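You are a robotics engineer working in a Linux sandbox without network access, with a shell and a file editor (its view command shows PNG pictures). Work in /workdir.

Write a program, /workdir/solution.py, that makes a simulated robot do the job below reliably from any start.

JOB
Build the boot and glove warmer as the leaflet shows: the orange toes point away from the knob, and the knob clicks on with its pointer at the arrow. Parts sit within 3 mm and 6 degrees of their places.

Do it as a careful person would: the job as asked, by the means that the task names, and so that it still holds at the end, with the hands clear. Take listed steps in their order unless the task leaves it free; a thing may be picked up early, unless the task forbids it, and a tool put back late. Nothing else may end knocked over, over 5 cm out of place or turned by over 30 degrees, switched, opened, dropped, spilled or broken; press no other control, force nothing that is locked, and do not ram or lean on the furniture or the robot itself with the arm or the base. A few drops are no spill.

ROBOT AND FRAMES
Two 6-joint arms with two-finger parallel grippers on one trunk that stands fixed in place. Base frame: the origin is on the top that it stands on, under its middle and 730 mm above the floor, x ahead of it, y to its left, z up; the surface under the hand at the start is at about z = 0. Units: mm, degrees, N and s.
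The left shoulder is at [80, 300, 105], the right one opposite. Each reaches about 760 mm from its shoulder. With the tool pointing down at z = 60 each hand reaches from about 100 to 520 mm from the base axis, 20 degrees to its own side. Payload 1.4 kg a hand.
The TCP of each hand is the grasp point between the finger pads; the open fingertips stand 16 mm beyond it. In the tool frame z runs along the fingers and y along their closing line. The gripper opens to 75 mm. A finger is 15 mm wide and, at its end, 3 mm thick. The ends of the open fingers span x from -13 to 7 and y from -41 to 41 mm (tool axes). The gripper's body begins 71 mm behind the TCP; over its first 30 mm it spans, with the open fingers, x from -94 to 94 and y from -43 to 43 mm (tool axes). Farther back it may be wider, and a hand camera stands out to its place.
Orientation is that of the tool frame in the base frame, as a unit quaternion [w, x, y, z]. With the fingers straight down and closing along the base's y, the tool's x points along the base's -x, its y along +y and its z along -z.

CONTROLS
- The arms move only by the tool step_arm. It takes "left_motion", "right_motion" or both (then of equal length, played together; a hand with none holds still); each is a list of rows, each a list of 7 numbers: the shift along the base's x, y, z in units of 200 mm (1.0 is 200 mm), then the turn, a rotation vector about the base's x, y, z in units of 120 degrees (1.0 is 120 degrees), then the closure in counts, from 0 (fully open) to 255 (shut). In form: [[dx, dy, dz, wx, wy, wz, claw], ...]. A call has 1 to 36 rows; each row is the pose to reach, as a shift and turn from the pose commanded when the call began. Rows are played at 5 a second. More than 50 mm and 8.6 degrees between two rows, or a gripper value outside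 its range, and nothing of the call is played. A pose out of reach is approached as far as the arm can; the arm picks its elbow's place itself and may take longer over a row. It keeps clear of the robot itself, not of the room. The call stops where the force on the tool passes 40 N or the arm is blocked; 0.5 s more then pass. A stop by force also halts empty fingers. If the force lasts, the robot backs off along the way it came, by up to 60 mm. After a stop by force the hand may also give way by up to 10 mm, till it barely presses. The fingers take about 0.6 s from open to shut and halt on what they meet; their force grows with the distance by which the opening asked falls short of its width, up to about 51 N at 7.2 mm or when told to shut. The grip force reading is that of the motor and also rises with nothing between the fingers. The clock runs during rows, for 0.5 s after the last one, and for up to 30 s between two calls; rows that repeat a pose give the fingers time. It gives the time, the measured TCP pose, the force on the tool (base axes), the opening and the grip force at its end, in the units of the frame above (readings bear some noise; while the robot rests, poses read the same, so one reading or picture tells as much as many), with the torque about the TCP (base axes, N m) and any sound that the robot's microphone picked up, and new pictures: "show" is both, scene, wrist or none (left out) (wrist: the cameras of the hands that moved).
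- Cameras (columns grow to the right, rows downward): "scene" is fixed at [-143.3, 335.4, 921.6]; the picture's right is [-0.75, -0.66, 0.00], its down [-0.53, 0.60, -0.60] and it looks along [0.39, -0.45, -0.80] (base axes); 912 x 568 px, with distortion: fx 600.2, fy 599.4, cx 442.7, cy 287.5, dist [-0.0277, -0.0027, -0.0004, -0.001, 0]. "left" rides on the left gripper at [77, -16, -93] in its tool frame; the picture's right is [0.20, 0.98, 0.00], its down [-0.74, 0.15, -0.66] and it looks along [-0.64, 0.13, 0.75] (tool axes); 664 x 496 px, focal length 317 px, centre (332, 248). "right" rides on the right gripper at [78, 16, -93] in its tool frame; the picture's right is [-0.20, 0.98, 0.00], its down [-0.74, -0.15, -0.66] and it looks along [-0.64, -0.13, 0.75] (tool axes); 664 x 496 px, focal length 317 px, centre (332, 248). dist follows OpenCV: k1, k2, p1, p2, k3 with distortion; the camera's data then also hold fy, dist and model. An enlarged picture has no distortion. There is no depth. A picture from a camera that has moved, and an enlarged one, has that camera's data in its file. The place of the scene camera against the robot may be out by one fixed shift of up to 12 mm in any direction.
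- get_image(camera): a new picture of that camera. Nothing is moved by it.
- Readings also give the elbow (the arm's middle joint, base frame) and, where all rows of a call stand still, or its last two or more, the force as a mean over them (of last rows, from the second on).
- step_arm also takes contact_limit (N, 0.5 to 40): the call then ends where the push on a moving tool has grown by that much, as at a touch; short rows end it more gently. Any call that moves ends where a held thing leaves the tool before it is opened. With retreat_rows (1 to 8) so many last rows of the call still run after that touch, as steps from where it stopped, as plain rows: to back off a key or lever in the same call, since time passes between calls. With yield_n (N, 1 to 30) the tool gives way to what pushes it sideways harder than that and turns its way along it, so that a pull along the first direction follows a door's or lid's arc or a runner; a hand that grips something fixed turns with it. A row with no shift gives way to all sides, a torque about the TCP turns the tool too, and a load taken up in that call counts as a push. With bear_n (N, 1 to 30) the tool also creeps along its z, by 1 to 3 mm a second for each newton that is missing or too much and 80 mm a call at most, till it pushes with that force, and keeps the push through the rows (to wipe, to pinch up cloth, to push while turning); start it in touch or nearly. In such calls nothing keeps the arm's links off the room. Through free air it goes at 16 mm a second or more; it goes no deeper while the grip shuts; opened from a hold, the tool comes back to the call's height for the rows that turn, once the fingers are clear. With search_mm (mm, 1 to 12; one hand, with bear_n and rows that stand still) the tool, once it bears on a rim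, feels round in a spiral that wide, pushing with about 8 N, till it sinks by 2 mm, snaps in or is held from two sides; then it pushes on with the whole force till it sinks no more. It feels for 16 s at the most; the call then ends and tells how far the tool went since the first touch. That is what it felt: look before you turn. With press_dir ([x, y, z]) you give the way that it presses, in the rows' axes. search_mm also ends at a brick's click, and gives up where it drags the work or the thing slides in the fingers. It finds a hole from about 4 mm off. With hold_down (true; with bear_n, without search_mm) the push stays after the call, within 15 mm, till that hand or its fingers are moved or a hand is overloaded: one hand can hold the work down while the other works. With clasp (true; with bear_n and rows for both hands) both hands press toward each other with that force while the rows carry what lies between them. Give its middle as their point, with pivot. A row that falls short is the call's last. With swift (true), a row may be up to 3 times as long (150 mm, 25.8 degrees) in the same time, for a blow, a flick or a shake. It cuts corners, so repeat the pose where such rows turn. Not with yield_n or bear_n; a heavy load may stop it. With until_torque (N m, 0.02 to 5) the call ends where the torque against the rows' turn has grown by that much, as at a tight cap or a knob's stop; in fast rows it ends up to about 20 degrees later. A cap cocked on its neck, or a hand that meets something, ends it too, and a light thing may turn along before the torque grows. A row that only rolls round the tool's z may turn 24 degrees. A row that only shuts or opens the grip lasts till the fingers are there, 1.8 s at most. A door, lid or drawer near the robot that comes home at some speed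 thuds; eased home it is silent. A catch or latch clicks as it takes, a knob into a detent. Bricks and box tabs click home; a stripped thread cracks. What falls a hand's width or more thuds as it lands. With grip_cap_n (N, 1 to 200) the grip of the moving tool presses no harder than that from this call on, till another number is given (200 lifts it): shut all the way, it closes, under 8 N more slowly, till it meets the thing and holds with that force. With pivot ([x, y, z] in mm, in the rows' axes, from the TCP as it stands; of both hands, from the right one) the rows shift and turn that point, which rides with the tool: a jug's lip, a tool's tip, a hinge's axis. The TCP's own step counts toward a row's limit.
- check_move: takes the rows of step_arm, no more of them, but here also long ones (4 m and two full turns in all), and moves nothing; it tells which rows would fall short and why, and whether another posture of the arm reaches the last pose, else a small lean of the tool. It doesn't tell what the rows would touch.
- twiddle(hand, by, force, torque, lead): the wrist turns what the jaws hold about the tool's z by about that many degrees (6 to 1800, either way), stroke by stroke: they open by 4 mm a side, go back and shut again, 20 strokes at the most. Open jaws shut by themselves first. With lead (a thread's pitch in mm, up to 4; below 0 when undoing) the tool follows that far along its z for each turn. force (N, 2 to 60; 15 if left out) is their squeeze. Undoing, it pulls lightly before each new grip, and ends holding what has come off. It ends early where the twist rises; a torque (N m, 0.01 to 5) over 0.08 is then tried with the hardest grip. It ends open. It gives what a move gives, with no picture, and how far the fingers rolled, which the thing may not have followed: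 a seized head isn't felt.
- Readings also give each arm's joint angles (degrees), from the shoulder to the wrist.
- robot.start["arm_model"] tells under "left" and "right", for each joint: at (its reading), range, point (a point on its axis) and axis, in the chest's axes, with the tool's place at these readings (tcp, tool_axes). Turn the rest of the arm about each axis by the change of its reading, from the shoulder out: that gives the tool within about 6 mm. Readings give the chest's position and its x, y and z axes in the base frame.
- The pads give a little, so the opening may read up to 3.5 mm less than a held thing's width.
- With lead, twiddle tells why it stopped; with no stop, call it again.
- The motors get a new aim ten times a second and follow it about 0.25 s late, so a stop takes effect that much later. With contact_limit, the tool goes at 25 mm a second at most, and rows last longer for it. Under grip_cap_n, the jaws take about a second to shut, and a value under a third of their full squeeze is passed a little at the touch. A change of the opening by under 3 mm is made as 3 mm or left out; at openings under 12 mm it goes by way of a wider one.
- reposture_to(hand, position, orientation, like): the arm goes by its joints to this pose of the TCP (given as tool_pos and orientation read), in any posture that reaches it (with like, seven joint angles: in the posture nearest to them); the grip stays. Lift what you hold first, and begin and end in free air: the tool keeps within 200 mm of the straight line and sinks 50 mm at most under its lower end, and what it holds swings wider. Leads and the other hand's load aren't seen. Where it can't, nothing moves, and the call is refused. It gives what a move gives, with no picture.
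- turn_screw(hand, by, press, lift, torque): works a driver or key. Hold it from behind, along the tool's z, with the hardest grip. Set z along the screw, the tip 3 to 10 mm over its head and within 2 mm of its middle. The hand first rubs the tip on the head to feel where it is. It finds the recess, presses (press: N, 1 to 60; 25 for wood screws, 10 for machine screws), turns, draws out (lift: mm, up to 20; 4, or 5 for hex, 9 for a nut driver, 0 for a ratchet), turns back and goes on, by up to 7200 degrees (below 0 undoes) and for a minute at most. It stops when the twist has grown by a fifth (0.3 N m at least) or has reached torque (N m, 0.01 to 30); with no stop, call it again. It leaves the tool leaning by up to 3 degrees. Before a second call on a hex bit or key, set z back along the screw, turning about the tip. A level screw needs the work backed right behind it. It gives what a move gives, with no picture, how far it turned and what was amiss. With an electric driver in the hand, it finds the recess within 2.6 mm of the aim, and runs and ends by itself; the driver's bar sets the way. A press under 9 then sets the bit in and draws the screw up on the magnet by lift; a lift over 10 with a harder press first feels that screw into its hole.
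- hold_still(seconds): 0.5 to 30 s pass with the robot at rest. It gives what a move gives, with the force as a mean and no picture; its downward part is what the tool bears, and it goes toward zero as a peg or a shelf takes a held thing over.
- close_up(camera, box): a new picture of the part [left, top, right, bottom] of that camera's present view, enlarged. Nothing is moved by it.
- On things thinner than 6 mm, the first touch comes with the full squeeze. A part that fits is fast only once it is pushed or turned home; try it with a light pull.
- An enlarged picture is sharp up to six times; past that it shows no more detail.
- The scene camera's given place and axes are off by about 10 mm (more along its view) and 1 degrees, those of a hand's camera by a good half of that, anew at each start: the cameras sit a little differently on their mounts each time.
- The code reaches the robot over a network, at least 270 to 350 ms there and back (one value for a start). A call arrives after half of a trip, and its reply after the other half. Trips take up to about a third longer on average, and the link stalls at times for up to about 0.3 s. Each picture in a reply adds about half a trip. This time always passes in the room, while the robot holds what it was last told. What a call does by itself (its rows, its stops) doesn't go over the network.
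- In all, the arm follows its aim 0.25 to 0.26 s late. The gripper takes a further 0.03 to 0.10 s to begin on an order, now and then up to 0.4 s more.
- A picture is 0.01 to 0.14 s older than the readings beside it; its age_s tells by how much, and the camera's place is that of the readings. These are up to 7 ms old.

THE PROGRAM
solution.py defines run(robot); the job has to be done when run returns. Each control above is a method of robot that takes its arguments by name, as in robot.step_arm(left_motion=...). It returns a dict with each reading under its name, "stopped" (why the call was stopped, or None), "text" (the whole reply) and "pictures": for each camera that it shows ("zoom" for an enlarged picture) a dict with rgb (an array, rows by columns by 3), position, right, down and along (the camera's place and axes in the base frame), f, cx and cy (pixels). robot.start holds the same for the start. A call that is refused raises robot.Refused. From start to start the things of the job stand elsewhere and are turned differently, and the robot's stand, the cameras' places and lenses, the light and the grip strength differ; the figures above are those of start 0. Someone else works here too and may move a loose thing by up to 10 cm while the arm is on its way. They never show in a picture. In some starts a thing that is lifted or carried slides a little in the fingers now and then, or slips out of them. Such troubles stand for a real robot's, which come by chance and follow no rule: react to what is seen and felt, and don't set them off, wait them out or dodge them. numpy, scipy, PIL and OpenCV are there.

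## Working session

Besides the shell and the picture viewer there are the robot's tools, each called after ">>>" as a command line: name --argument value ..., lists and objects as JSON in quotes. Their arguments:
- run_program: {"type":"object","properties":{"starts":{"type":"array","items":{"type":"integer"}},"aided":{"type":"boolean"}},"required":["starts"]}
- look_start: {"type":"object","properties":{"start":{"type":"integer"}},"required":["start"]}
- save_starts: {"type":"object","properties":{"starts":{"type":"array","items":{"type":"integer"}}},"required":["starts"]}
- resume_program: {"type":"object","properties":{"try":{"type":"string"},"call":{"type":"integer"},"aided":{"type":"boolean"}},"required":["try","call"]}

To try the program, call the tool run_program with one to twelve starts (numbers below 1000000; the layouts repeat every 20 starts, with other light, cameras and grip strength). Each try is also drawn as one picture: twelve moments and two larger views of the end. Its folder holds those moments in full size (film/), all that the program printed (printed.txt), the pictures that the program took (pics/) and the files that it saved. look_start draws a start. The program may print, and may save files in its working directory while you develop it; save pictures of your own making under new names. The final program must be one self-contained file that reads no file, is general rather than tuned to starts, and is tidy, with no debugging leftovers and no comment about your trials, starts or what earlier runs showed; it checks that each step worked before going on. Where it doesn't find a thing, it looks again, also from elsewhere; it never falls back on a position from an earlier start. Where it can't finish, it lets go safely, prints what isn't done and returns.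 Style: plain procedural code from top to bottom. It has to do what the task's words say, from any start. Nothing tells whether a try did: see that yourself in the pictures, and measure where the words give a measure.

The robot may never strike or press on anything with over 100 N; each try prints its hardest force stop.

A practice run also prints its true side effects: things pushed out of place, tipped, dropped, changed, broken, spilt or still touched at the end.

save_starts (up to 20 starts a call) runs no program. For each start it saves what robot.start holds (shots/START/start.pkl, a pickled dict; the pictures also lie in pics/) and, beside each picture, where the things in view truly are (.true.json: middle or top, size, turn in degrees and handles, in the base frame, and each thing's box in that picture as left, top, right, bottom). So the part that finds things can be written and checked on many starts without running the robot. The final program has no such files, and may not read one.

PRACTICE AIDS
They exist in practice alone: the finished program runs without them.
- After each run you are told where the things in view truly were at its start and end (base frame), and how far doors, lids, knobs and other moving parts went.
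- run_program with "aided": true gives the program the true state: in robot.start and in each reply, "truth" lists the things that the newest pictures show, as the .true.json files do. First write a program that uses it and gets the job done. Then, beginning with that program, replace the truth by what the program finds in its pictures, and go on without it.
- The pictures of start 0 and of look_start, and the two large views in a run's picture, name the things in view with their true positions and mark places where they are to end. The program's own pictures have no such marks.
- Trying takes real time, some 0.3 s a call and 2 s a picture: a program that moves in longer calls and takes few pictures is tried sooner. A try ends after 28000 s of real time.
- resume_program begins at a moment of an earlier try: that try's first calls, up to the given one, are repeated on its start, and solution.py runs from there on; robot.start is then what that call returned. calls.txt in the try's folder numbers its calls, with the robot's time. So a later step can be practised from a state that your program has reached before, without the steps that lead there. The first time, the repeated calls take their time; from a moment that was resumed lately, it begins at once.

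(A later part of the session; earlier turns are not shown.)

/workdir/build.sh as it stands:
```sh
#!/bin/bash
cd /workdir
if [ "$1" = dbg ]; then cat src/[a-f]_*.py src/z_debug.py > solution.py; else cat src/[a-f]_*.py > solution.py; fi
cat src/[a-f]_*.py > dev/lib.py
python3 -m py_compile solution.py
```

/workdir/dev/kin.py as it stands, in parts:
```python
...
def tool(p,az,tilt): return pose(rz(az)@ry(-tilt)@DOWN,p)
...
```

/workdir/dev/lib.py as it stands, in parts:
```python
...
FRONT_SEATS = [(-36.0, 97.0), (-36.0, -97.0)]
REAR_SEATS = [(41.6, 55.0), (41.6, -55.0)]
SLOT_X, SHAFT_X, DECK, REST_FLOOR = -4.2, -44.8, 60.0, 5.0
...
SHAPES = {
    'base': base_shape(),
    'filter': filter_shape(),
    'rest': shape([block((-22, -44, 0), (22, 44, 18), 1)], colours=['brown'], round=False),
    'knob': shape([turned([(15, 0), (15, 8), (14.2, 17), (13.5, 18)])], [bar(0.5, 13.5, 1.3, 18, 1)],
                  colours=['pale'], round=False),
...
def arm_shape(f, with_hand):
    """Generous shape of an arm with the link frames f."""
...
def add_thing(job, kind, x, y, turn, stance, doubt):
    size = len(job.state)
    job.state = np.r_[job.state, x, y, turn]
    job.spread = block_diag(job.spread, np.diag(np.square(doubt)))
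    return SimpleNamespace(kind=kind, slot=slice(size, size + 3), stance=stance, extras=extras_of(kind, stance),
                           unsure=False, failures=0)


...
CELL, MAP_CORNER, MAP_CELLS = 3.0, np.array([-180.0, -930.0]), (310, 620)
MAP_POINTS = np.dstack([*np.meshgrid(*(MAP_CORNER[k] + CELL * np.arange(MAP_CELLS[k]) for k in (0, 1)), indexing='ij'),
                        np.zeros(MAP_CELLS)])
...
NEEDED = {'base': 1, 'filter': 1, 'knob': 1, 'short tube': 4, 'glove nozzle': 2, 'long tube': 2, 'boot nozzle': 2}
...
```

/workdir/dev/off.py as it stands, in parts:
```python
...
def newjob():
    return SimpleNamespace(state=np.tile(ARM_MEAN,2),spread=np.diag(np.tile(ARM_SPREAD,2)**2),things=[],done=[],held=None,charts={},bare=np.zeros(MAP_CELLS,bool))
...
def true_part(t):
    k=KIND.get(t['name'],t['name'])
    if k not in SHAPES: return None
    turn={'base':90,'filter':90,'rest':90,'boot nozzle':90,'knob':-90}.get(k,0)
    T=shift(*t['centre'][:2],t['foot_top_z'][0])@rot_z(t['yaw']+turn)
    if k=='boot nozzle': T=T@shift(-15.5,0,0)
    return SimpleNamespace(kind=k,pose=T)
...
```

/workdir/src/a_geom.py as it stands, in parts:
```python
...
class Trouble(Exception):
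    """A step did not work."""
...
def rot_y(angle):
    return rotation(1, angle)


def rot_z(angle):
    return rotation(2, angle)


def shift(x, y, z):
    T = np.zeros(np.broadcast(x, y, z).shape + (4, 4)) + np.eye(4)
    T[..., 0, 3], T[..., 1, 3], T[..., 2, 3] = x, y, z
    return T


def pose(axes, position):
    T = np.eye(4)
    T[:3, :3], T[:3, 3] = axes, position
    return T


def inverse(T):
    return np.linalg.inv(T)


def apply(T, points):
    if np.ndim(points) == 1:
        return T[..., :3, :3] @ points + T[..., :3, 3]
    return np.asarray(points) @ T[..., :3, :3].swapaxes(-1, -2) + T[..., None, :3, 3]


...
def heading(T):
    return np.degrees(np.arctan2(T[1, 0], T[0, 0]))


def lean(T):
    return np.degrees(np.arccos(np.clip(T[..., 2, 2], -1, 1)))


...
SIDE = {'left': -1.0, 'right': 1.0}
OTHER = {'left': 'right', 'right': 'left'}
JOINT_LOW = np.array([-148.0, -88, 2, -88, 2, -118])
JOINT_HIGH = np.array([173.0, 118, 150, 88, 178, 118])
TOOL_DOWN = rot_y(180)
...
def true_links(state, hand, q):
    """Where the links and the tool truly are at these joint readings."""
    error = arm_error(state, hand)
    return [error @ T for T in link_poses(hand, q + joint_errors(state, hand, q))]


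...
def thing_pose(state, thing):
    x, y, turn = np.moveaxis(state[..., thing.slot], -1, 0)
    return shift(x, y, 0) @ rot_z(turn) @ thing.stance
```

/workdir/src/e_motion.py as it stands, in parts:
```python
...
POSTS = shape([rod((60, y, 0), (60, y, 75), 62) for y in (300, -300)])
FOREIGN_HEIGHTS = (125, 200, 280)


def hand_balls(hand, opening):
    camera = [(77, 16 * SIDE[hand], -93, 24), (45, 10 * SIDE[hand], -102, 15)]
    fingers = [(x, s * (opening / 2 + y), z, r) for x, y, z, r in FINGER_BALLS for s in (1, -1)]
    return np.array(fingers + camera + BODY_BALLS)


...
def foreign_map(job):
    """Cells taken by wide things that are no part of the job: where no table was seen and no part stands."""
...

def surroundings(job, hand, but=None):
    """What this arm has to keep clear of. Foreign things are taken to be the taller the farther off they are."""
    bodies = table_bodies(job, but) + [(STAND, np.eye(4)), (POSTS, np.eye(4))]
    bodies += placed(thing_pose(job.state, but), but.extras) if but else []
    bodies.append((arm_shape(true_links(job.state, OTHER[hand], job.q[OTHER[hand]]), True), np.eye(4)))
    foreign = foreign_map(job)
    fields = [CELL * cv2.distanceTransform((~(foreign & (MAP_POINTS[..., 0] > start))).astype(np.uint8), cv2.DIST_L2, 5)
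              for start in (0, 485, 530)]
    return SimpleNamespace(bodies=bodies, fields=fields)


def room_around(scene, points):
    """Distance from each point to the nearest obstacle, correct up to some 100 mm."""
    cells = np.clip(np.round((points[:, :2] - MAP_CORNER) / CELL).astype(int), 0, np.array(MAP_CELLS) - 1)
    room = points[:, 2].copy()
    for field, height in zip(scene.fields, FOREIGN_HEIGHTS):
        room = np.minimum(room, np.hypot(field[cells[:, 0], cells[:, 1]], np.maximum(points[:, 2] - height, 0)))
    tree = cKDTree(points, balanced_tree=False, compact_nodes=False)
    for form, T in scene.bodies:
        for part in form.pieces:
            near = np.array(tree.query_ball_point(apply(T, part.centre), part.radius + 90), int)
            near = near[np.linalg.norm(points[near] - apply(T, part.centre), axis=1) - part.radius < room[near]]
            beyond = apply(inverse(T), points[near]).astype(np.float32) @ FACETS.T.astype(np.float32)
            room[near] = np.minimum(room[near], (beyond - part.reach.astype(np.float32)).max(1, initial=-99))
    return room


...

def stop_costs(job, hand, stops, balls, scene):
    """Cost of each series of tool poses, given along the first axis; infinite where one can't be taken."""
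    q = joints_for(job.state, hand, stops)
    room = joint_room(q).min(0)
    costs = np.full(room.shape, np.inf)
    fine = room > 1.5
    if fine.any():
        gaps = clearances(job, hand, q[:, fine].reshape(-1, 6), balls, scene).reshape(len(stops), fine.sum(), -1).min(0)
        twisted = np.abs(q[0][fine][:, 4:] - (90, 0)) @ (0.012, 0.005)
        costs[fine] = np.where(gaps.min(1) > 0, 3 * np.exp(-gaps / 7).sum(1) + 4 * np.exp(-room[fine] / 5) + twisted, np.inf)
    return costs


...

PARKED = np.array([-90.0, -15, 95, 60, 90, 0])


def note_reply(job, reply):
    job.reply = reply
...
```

View /workdir/start0/pics/000_scene.png

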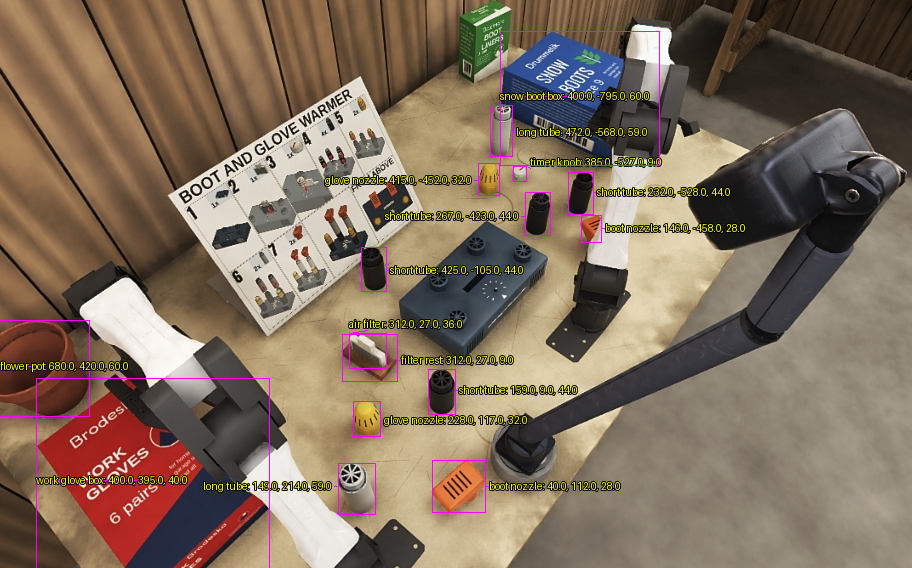

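```bash
cd /workdir && cat dev/off.py && cat tmp/t2.py && cat dev/e4.py && python3 - <<'E'
import json,glob
for s in range(20):
    f=sorted(glob.glob(f'shots/{s}/pics/*.true.json'))
    T={}
    for x in f:
        for t in json.load(open(x))['things']:
            T[t['name']]=t
    if s==0: print(list(T.values())[:3]); print(list(T))
E
```

```text
import sys,pickle,time;sys.path.insert(0,'/workdir/dev')
import lib;from lib import *
np.set_printoptions(precision=1,suppress=True,linewidth=170)
def newjob():
    return SimpleNamespace(state=np.tile(ARM_MEAN,2),spread=np.diag(np.tile(ARM_SPREAD,2)**2),things=[],done=[],held=None,charts={},bare=np.zeros(MAP_CELLS,bool))
def survey_log(run):
    L=pickle.load(open(f'/workdir/runs/{run}/log.pkl','rb'));V=[]
    for k,d,kw in L:
        if k=='go' and d['pictures']:
            h=kw['h'];v=make_view(d['pictures'][h],d,h);V.append(v)
    return V,L[-1][2]['truth']
def draw(v,fits,k=2,gamma=.7):
    im=cv2.resize((255*(np.clip(v.image,0,255)/255)**gamma).astype('u1')[...,::-1],None,fx=k,fy=k,interpolation=cv2.INTER_CUBIC)
    for f in fits:
        if not hasattr(f,'edges'): continue
        P,uv,n=edges_in_view(v,f.pose,f.edges)
        for u,m,g in zip((uv+.5)*k-.5,n,f.good):
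            cv2.circle(im,tuple((u*16).astype(int)),16,(0,255,0) if g else (0,0,255),-1,cv2.LINE_AA,4)
    return im
def classes(v):
    C=dict(table=(120,170,190),pale=(255,255,255),black=(0,0,0),blue=(200,80,0),orange=(0,110,255),yellow=(0,255,255),brown=(20,60,110),red=(0,0,200),navy=(100,0,0))
    im=sum(v.masks[k][...,None]*np.array(c) for k,c in C.items())+(1-sum(v.masks.values()))[...,None]*np.array((200,0,200))
    return im.clip(0,255).astype('u1')
FITS=[]
_fp=lib.fit_pose
def fp(*a):
    r=_fp(*a);r.view=a[0];FITS.append(r);return r
lib.fit_pose=fp
RUNS=['006_start%d'%i for i in (23,24,27,31,35,38,19,0)]
KIND={'air filter':'filter','timer knob':'knob','filter rest':'rest','warmer base':'base'}
def true_part(t):
    k=KIND.get(t['name'],t['name'])
    if k not in SHAPES: return None
    turn={'base':90,'filter':90,'rest':90,'boot nozzle':90,'knob':-90}.get(k,0)
    T=shift(*t['centre'][:2],t['foot_top_z'][0])@rot_z(t['yaw']+turn)
    if k=='boot nozzle': T=T@shift(-15.5,0,0)
    return SimpleNamespace(kind=k,pose=T)
def wrap(a,p=360): return (a+p/2)%p-p/2
def compare(job,tr):
    P=[p for p in map(true_part,tr) if p and p.kind!='rest'];s='';used=[]
    for p in P:
        c=[(np.linalg.norm(job.state[t.slot][:2]-p.pose[:2,3]),i) for i,t in enumerate(job.things) if t.kind==p.kind]
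        if not c or min(c)[0]>35: s+=' MISS[%s %s]'%(p.kind,p.pose[:2,3]);continue
        d,i=min(c);used.append(i);t=job.things[i];s+=' %s%s:%.0f'%(p.kind[:2],'?'*t.unsure,d)
        if p.kind in('base','boot nozzle','filter'): s+='/%.0f'%wrap(job.state[t.slot][2]-heading(p.pose),180 if p.kind=='filter' else 360)
    for i,t in enumerate(job.things):
        if i not in used: s+=' FALSE[%s %s]'%(t.kind,job.state[t.slot])
    return s
def mapim(job):
    im=np.where(job.bare[...,None],(150,200,220),(60,60,60)).astype('u1')
    for f,T in table_bodies(job):
        for p in f.pieces: cv2.polylines(im,[cv2.convexHull(((apply(T,p.points)[:,:2]-MAP_CORNER)/CELL)[:,::-1].astype('i4'))],True,(0,0,255))
    return im[::-1,::-1]
import sys;sys.path.insert(0,'dev')
from off import *
ims=[];J={}
for run in RUNS:
    V,tr=survey_log(run);job=newjob();t0=time.time()
    for h in SIDE:
        W=[v for v in V if v.hand==h]
        for v in W: calibrate_on_fingers(job,v)
        t=table_colour(job,W);job.charts[h]=colour_chart(t);print(t,end='')
    for v in V: study(job,v)
    FITS.clear();job.bare[:]=0
    for v in V: study(job,v)
    print(run,round(time.time()-t0),compare(job,tr))
    J[run]=(job,V,[[f for f in FITS if f.view is v] for v in V]);ims.append(mapim(job))
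    for f in FITS: f.model=None
    for v in V: v.slopes={};v.masks=None
    pickle.dump(J[run],open(f'/tmp/{run}.pkl','wb'));J={};FITS.clear()
cv2.imwrite('tmp/a.png',np.vstack([np.hstack(ims[i:i+2]) for i in range(0,8,2)]))
SURVEY=[[-14,-43,111,82,107,-88],[14,-25,119,40,25,106],[19,-21,116,66,33,101],[-64,-8,97,55,51,99],[-89,-40,113,82,67,105],[-130,-29,101,81,57,112]]
def run(robot):
    rec('start',robot.start)
    T={}
    def tr(r):
        for t in r.get('truth',[]): T[(t['name'],tuple(t['centre']))]=t
    tr(robot.start)
    for h in SIDE:
        s=SIDE[h];A=reading(S['r'],h)
        az=np.degrees(np.arctan2(A[1,3]+300*s,A[0,3]-60))
        go(robot,h,tool((*A[:2,3],200),az,22))
        for q in SURVEY:
            r=go(robot,h,fk(h,np.array(q,float)),show='wrist');tr(r)
            if r['stopped']: print(r['stopped'])
    rec('scene',robot.get_image(camera='scene'),truth=list(T.values()))
    dump()
[{'name': 'short tube', 'centre': [267.0, -423.0, 44.0], 'size': [42.0, 42.0, 88.0], 'yaw': -81.0, 'tilt': 0, 'foot_top_z': [0.0, 88.0], 'box': [525, 192, 550, 235]}, {'name': 'long tube', 'centre': [472.0, -568.0, 59.0], 'size': [42.0, 42.0, 118.0], 'yaw': 45.0, 'tilt': 0, 'foot_top_z': [0.0, 118.0], 'box': [490, 105, 512, 156]}, {'name': 'boot nozzle', 'centre': [146.0, -458.0, 28.0], 'size': [42.0, 73.0, 56.0], 'yaw': -113.0, 'tilt': 0, 'foot_top_z': [0.0, 56.0], 'box': [581, 215, 601, 242]}]
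['short tube', 'long tube', 'boot nozzle', 'glove nozzle', 'air filter', 'timer knob', 'work glove box', 'snow boot box', 'filter rest', 'flower pot']
```

```bash
cd /workdir && cat > src/f_task.py <<'E'
# ---------------------------------------------------------------- choosing how to hold a part
# A hold is the tool's pose in the part's frame. For each kind of part, in the leaflet's order: where
# and how wide it is gripped, the sides it can be gripped from, the turns that leave it the same,
# how deep it goes onto its seats, and those seats in the base's frame.

def part_facts(height, width, sides, turns, depth, seats):
    tilts = np.arange(0, 70, 6)
    holds = shift(0, 0, height) @ rot_z(np.array(sides))[:, None] @ rot_y(-tilts) @ TOOL_DOWN
    return SimpleNamespace(height=height, width=width, opening=width + 22, holds=holds.reshape(-1, 4, 4),
                           turns=rot_z(np.array(turns)), depth=depth, seats=seats)


def seats_at(places, height):
    return [shift(x, y, height) for x, y in places]


AROUND = np.arange(0, 360, 15)
PARTS = {
    'filter': part_facts(61, 12, [90], [0, 180], 40, [shift(SLOT_X, 0, 20)]),
    'knob': part_facts(20, 30, AROUND, [0], 13, [shift(SHAFT_X, 0, DECK) @ rot_z(180)]),
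    'short tube': part_facts(50, 42, [0], AROUND, 18, seats_at(FRONT_SEATS + REAR_SEATS, DECK)),
    'glove nozzle': part_facts(20, 42, [0], AROUND, 18, seats_at(FRONT_SEATS, DECK + 70)),
    'long tube': part_facts(72, 42, [0], AROUND, 18, seats_at(REAR_SEATS, DECK + 70)),
    'boot nozzle': part_facts(36, 42, [0, 180], [0], 18, seats_at(REAR_SEATS, DECK + 170)),
}
HOVER = 22


def back_off(kind):
    """How far the tool has to draw back to be clear of the part."""
    return max(55, SHAPES[kind].high[2] - PARTS[kind].height + 33)


def station_costs(job, hand, kind, places, holds, scene, margin=3):
    """For each place of a part and each hold, the cost of working there and the best pose of the tool."""
    part = PARTS[kind]
    tools = np.array(places)[:, None, None] @ part.turns[:, None] @ holds
    stops = np.array([tools @ shift(0, 0, -share * back_off(kind)) for share in (0, 0.5, 1)]
                     + [shift(0, 0, part.depth + HOVER) @ tools])
    costs = stop_costs(job, hand, stops, hand_balls(hand, part.opening), scene, margin)
    costs += 0.02 * lean(tools @ TOOL_DOWN)
    return costs.min(1), np.take_along_axis(tools, costs.argmin(1)[:, None, :, None, None], 1)[:, 0]


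def seat_costs(job, hand, kind, seats, holds, scene, margin=3):
    return station_costs(job, hand, kind, thing_pose(job.state, job.base) @ np.array(seats), holds, scene, margin)


def free_places(job, kind, scene):
    """A choice of poses in which a part could be stood on the table."""
    x, y = job.random.uniform((90, -480), (440, 480), (600, 2)).T
    reach = np.abs([SHAPES[kind].low[:2], SHAPES[kind].high[:2]]).max()
    free = room_around(scene, np.c_[x, y, np.full(len(x), 30)], False) > reach + 25
    places = shift(x, y, 0) @ rot_z(job.random.uniform(0, 360, len(x)))
    return places[free][:60 if len(PARTS[kind].turns) > 2 else 400]


def onward_costs(job, kind, seats, places, but):
    """For each hand, the cost of each hold at each place; and what it costs to bring the part home from there."""
    holds, at_places, onward = PARTS[kind].holds, {}, []
    for hand in SIDE:
        scene = surroundings(job, hand, but, parked=True)
        at_places[hand] = station_costs(job, hand, kind, places, holds, scene)[0]
        onward.append((at_places[hand] + seat_costs(job, hand, kind, seats, holds, scene)[0].min(0)).min(1))
    return at_places, np.min(onward, axis=0)


def choose_pick(job, kind, seats):
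    """The thing, hand and hold that lead to a seat most easily, if need be by way of a place on the table."""
    holds, options = PARTS[kind].holds, []
    things = [thing for thing in job.things if thing.kind == kind and not thing.unsure]
    for detour in (False, True):
        if detour:
            places = free_places(job, kind, surroundings(job, 'left', parked=True))
            at_places, onward = onward_costs(job, kind, seats, places, None)
        for hand in SIDE:
            if detour:
                ahead = (at_places[hand] + np.minimum(onward, 200)[:, None]).min(0) + 10
            else:
                ahead = seat_costs(job, hand, kind, seats, holds, surroundings(job, hand, parked=True))[0].min(0)
            for thing in things:
                place = thing_pose(job.state, thing)
                costs, tools = station_costs(job, hand, kind, [place], holds, surroundings(job, hand, thing, parked=True))
                best = np.argmin(costs[0] + ahead)
                options.append((costs[0, best] + ahead[best] + 5 * thing.failures, thing, hand, inverse(place) @ tools[0, best]))
        cost, *choice = min(options, key=lambda option: option[0])
        if cost < (np.inf if detour else 25):
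            return choice
    raise Trouble(f'no hand can take a {kind}')


E
python3 - <<'E'
import re
p='/workdir/src/e_motion.py';s=open(p).read()
s=s.replace('''def surroundings(job, hand, but=None):''','''def surroundings(job, hand, but=None, parked=False):''')
s=s.replace('''    bodies.append((arm_shape(true_links(job.state, OTHER[hand], job.q[OTHER[hand]]), True), np.eye(4)))
    foreign = foreign_map(job)
    fields = [CELL * cv2.distanceTransform((~(foreign & (MAP_POINTS[..., 0] > start))).astype(np.uint8), cv2.DIST_L2, 5)
              for start in (0, 485, 530)]
''','''    other_arm = true_links(job.state, OTHER[hand], PARKED if parked else job.q[OTHER[hand]])
    bodies.append((arm_shape(other_arm, True), np.eye(4)))
    foreign = foreign_map(job)
    free = [~foreign | (MAP_POINTS[..., 0] < start) for start in (0, 485, 530)]
    fields = [CELL * np.minimum(cv2.distanceTransform(cells.astype(np.uint8), cv2.DIST_L2, 5), 999) for cells in free]
''')
s=s.replace('''def room_around(scene, points):''','''def room_around(scene, points, table=True):''')
s=s.replace("room = points[:, 2].copy()","room = points[:, 2].copy() if table else np.full(len(points), 999.0)")
s=s.replace("def stop_costs(job, hand, stops, balls, scene):","def stop_costs(job, hand, stops, balls, scene, margin):")
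s=s.replace("fine = room > 1.5","fine = room > margin")
s=s.replace("np.where(gaps.min(1) > 0, 3","np.where(gaps.min(1) > margin - 3, 3")
s=s.replace("PARKED = np.array([-90.0, -15, 95, 60, 90, 0])\n\n\n","")
s=s.replace("FOREIGN_HEIGHTS = (125, 200, 280)\n","FOREIGN_HEIGHTS = (125, 200, 280)\nPARKED = np.array([-90.0, -15, 95, 60, 90, 0])\n")
open(p,'w').write(s)
p='/workdir/src/a_geom.py';s=open(p).read()
s=s.replace("118, 150, 88","118, 144, 88")
open(p,'w').write(s)
E
./build.sh && cat > tmp/p1.py <<'E'
import sys;sys.path.insert(0,'dev')
from off import *
import json,glob
def layout(s):
    T={}
    for x in sorted(glob.glob(f'shots/{s}/pics/*.true.json')):
        for t in json.load(open(x))['things']: T[(t['name'],tuple(t['centre']))]=t
    return list(T.values())
def truth_job(tr):
    job=newjob();job.bare[:]=True;job.random=np.random.default_rng(0);job.q={h:PARKED for h in SIDE}
    for t in tr:
        p=true_part(t)
        if p is None:
            if t['name']=='leaflet' or 1:
                T=shift(*t['centre'][:2],0)@rot_z(t['yaw']);L=apply(inverse(T),MAP_POINTS.reshape(-1,3)).reshape(MAP_CELLS+(3,))
                job.bare&=~((abs(L[...,0])<t['size'][0]/2+10)&(abs(L[...,1])<t['size'][1]/2+10))
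            continue
        if p.kind=='rest': continue
        th=add_thing(job,p.kind,*p.pose[:2,3],heading(p.pose),shift(0,0,REST_FLOOR if p.kind=='filter' else 0),(1,1,1));job.things.append(th)
        if p.kind=='base': job.base=th
    return job
if __name__=='__main__':
  for s in range(20):
    tr=layout(s);print(s,len(tr),sorted(set(t['name'] for t in tr if true_part(t) is None)),{k:v-sum(1 for t in tr if true_part(t) and true_part(t).kind==k) for k,v in NEEDED.items() if v!=sum(1 for t in tr if true_part(t) and true_part(t).kind==k)})
E
python3 tmp/p1.py
```

```text
0 16 ['flower pot', 'snow boot box', 'work glove box'] {'base': 1}
1 16 ['leaflet', 'work glove box'] {}
2 15 ['leaflet', 'snow boot box'] {}
3 16 ['leaflet', 'work glove box'] {}
4 16 ['leaflet', 'snow boot box'] {}
5 16 ['snow boot box', 'work glove box'] {}
6 16 ['flower pot', 'leaflet', 'work glove box'] {}
7 16 ['leaflet', 'snow boot box'] {}
8 16 ['flower pot', 'snow boot box', 'work glove box'] {'base': 1}
9 16 ['leaflet', 'work glove box'] {}
10 16 ['leaflet', 'snow boot box'] {}
11 16 ['flower pot', 'leaflet', 'work glove box'] {'knob': 1}
12 16 ['flower pot', 'leaflet', 'work glove box'] {'long tube': 1}
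13 16 ['flower pot', 'leaflet', 'work glove box'] {'long tube': 1}
14 16 ['boot liner box', 'leaflet', 'snow boot box', 'work glove box'] {'knob': 1, 'long tube': 1}
15 16 ['boot liner box', 'leaflet', 'snow boot box'] {}
16 16 ['flower pot', 'snow boot box', 'work glove box'] {'base': 1}
17 16 ['leaflet', 'snow boot box'] {}
18 16 ['flower pot', 'leaflet', 'work glove box'] {'short tube': 1}
19 16 ['leaflet', 'snow boot box', 'work glove box'] {'base': 1}
```

```bash
cd /workdir && wc -l src/* && tail -30 src/f_task.py && grep -n "parked\|margin\|PARKED" src/e_motion.py && ls shots/0 shots/0/pics runs
```

```text
  221 src/a_geom.py
  175 src/b_models.py
  301 src/c_vision.py
  244 src/d_detect.py
  223 src/e_motion.py
   91 src/f_task.py
    0 src/z_debug.py
 1255 total
        scene = surroundings(job, hand, but, parked=True)
        at_places[hand] = station_costs(job, hand, kind, places, holds, scene)[0]
        onward.append((at_places[hand] + seat_costs(job, hand, kind, seats, holds, scene)[0].min(0)).min(1))
    return at_places, np.min(onward, axis=0)


def choose_pick(job, kind, seats):
    """The thing, hand and hold that lead to a seat most easily, if need be by way of a place on the table."""
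    holds, options = PARTS[kind].holds, []
    things = [thing for thing in job.things if thing.kind == kind and not thing.unsure]
    for detour in (False, True):
        if detour:
            places = free_places(job, kind, surroundings(job, 'left', parked=True))
            at_places, onward = onward_costs(job, kind, seats, places, None)
        for hand in SIDE:
            if detour:
                ahead = (at_places[hand] + np.minimum(onward, 200)[:, None]).min(0) + 10
            else:
                ahead = seat_costs(job, hand, kind, seats, holds, surroundings(job, hand, parked=True))[0].min(0)
            for thing in things:
                place = thing_pose(job.state, thing)
                costs, tools = station_costs(job, hand, kind, [place], holds, surroundings(job, hand, thing, parked=True))
                best = np.argmin(costs[0] + ahead)
                options.append((costs[0, best] + ahead[best] + 5 * thing.failures, thing, hand, inverse(place) @ tools[0, best]))
        cost, *choice = min(options, key=lambda option: option[0])
        if cost < (np.inf if detour else 25):
            return choice
    raise Trouble(f'no hand can take a {kind}')


2:# The moving arm is covered by balls (x, y, z, radius); all but the fingers' include a safety margin.
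11:PARKED = np.array([-90.0, -15, 95, 60, 90, 0])
43:def surroundings(job, hand, but=None, parked=False):
47:    other_arm = true_links(job.state, OTHER[hand], PARKED if parked else job.q[OTHER[hand]])
84:def stop_costs(job, hand, stops, balls, scene, margin):
89:    fine = room > margin
93:        costs[fine] = np.where(gaps.min(1) > margin - 3, 3 * np.exp(-gaps / 7).sum(1) + 4 * np.exp(-room[fine] / 5) + twisted, np.inf)
175:    """Go to these joint readings by a clear way, with the other arm parked."""
176:    for arm, q in ((OTHER[hand], PARKED), (hand, goal)):
runs:
001_start0
003_start1
003_start2
004_start1
004_start4
005_start1
006_start0
006_start19
006_start23
006_start24
006_start27
006_start31
006_start35
006_start38

shots/0:
pics
start.pkl

shots/0/pics:
000_left.json
000_left.png
000_left.true.json
000_right.json
000_right.png
000_right.true.json
000_scene.json
000_scene.png
000_scene.true.json
```

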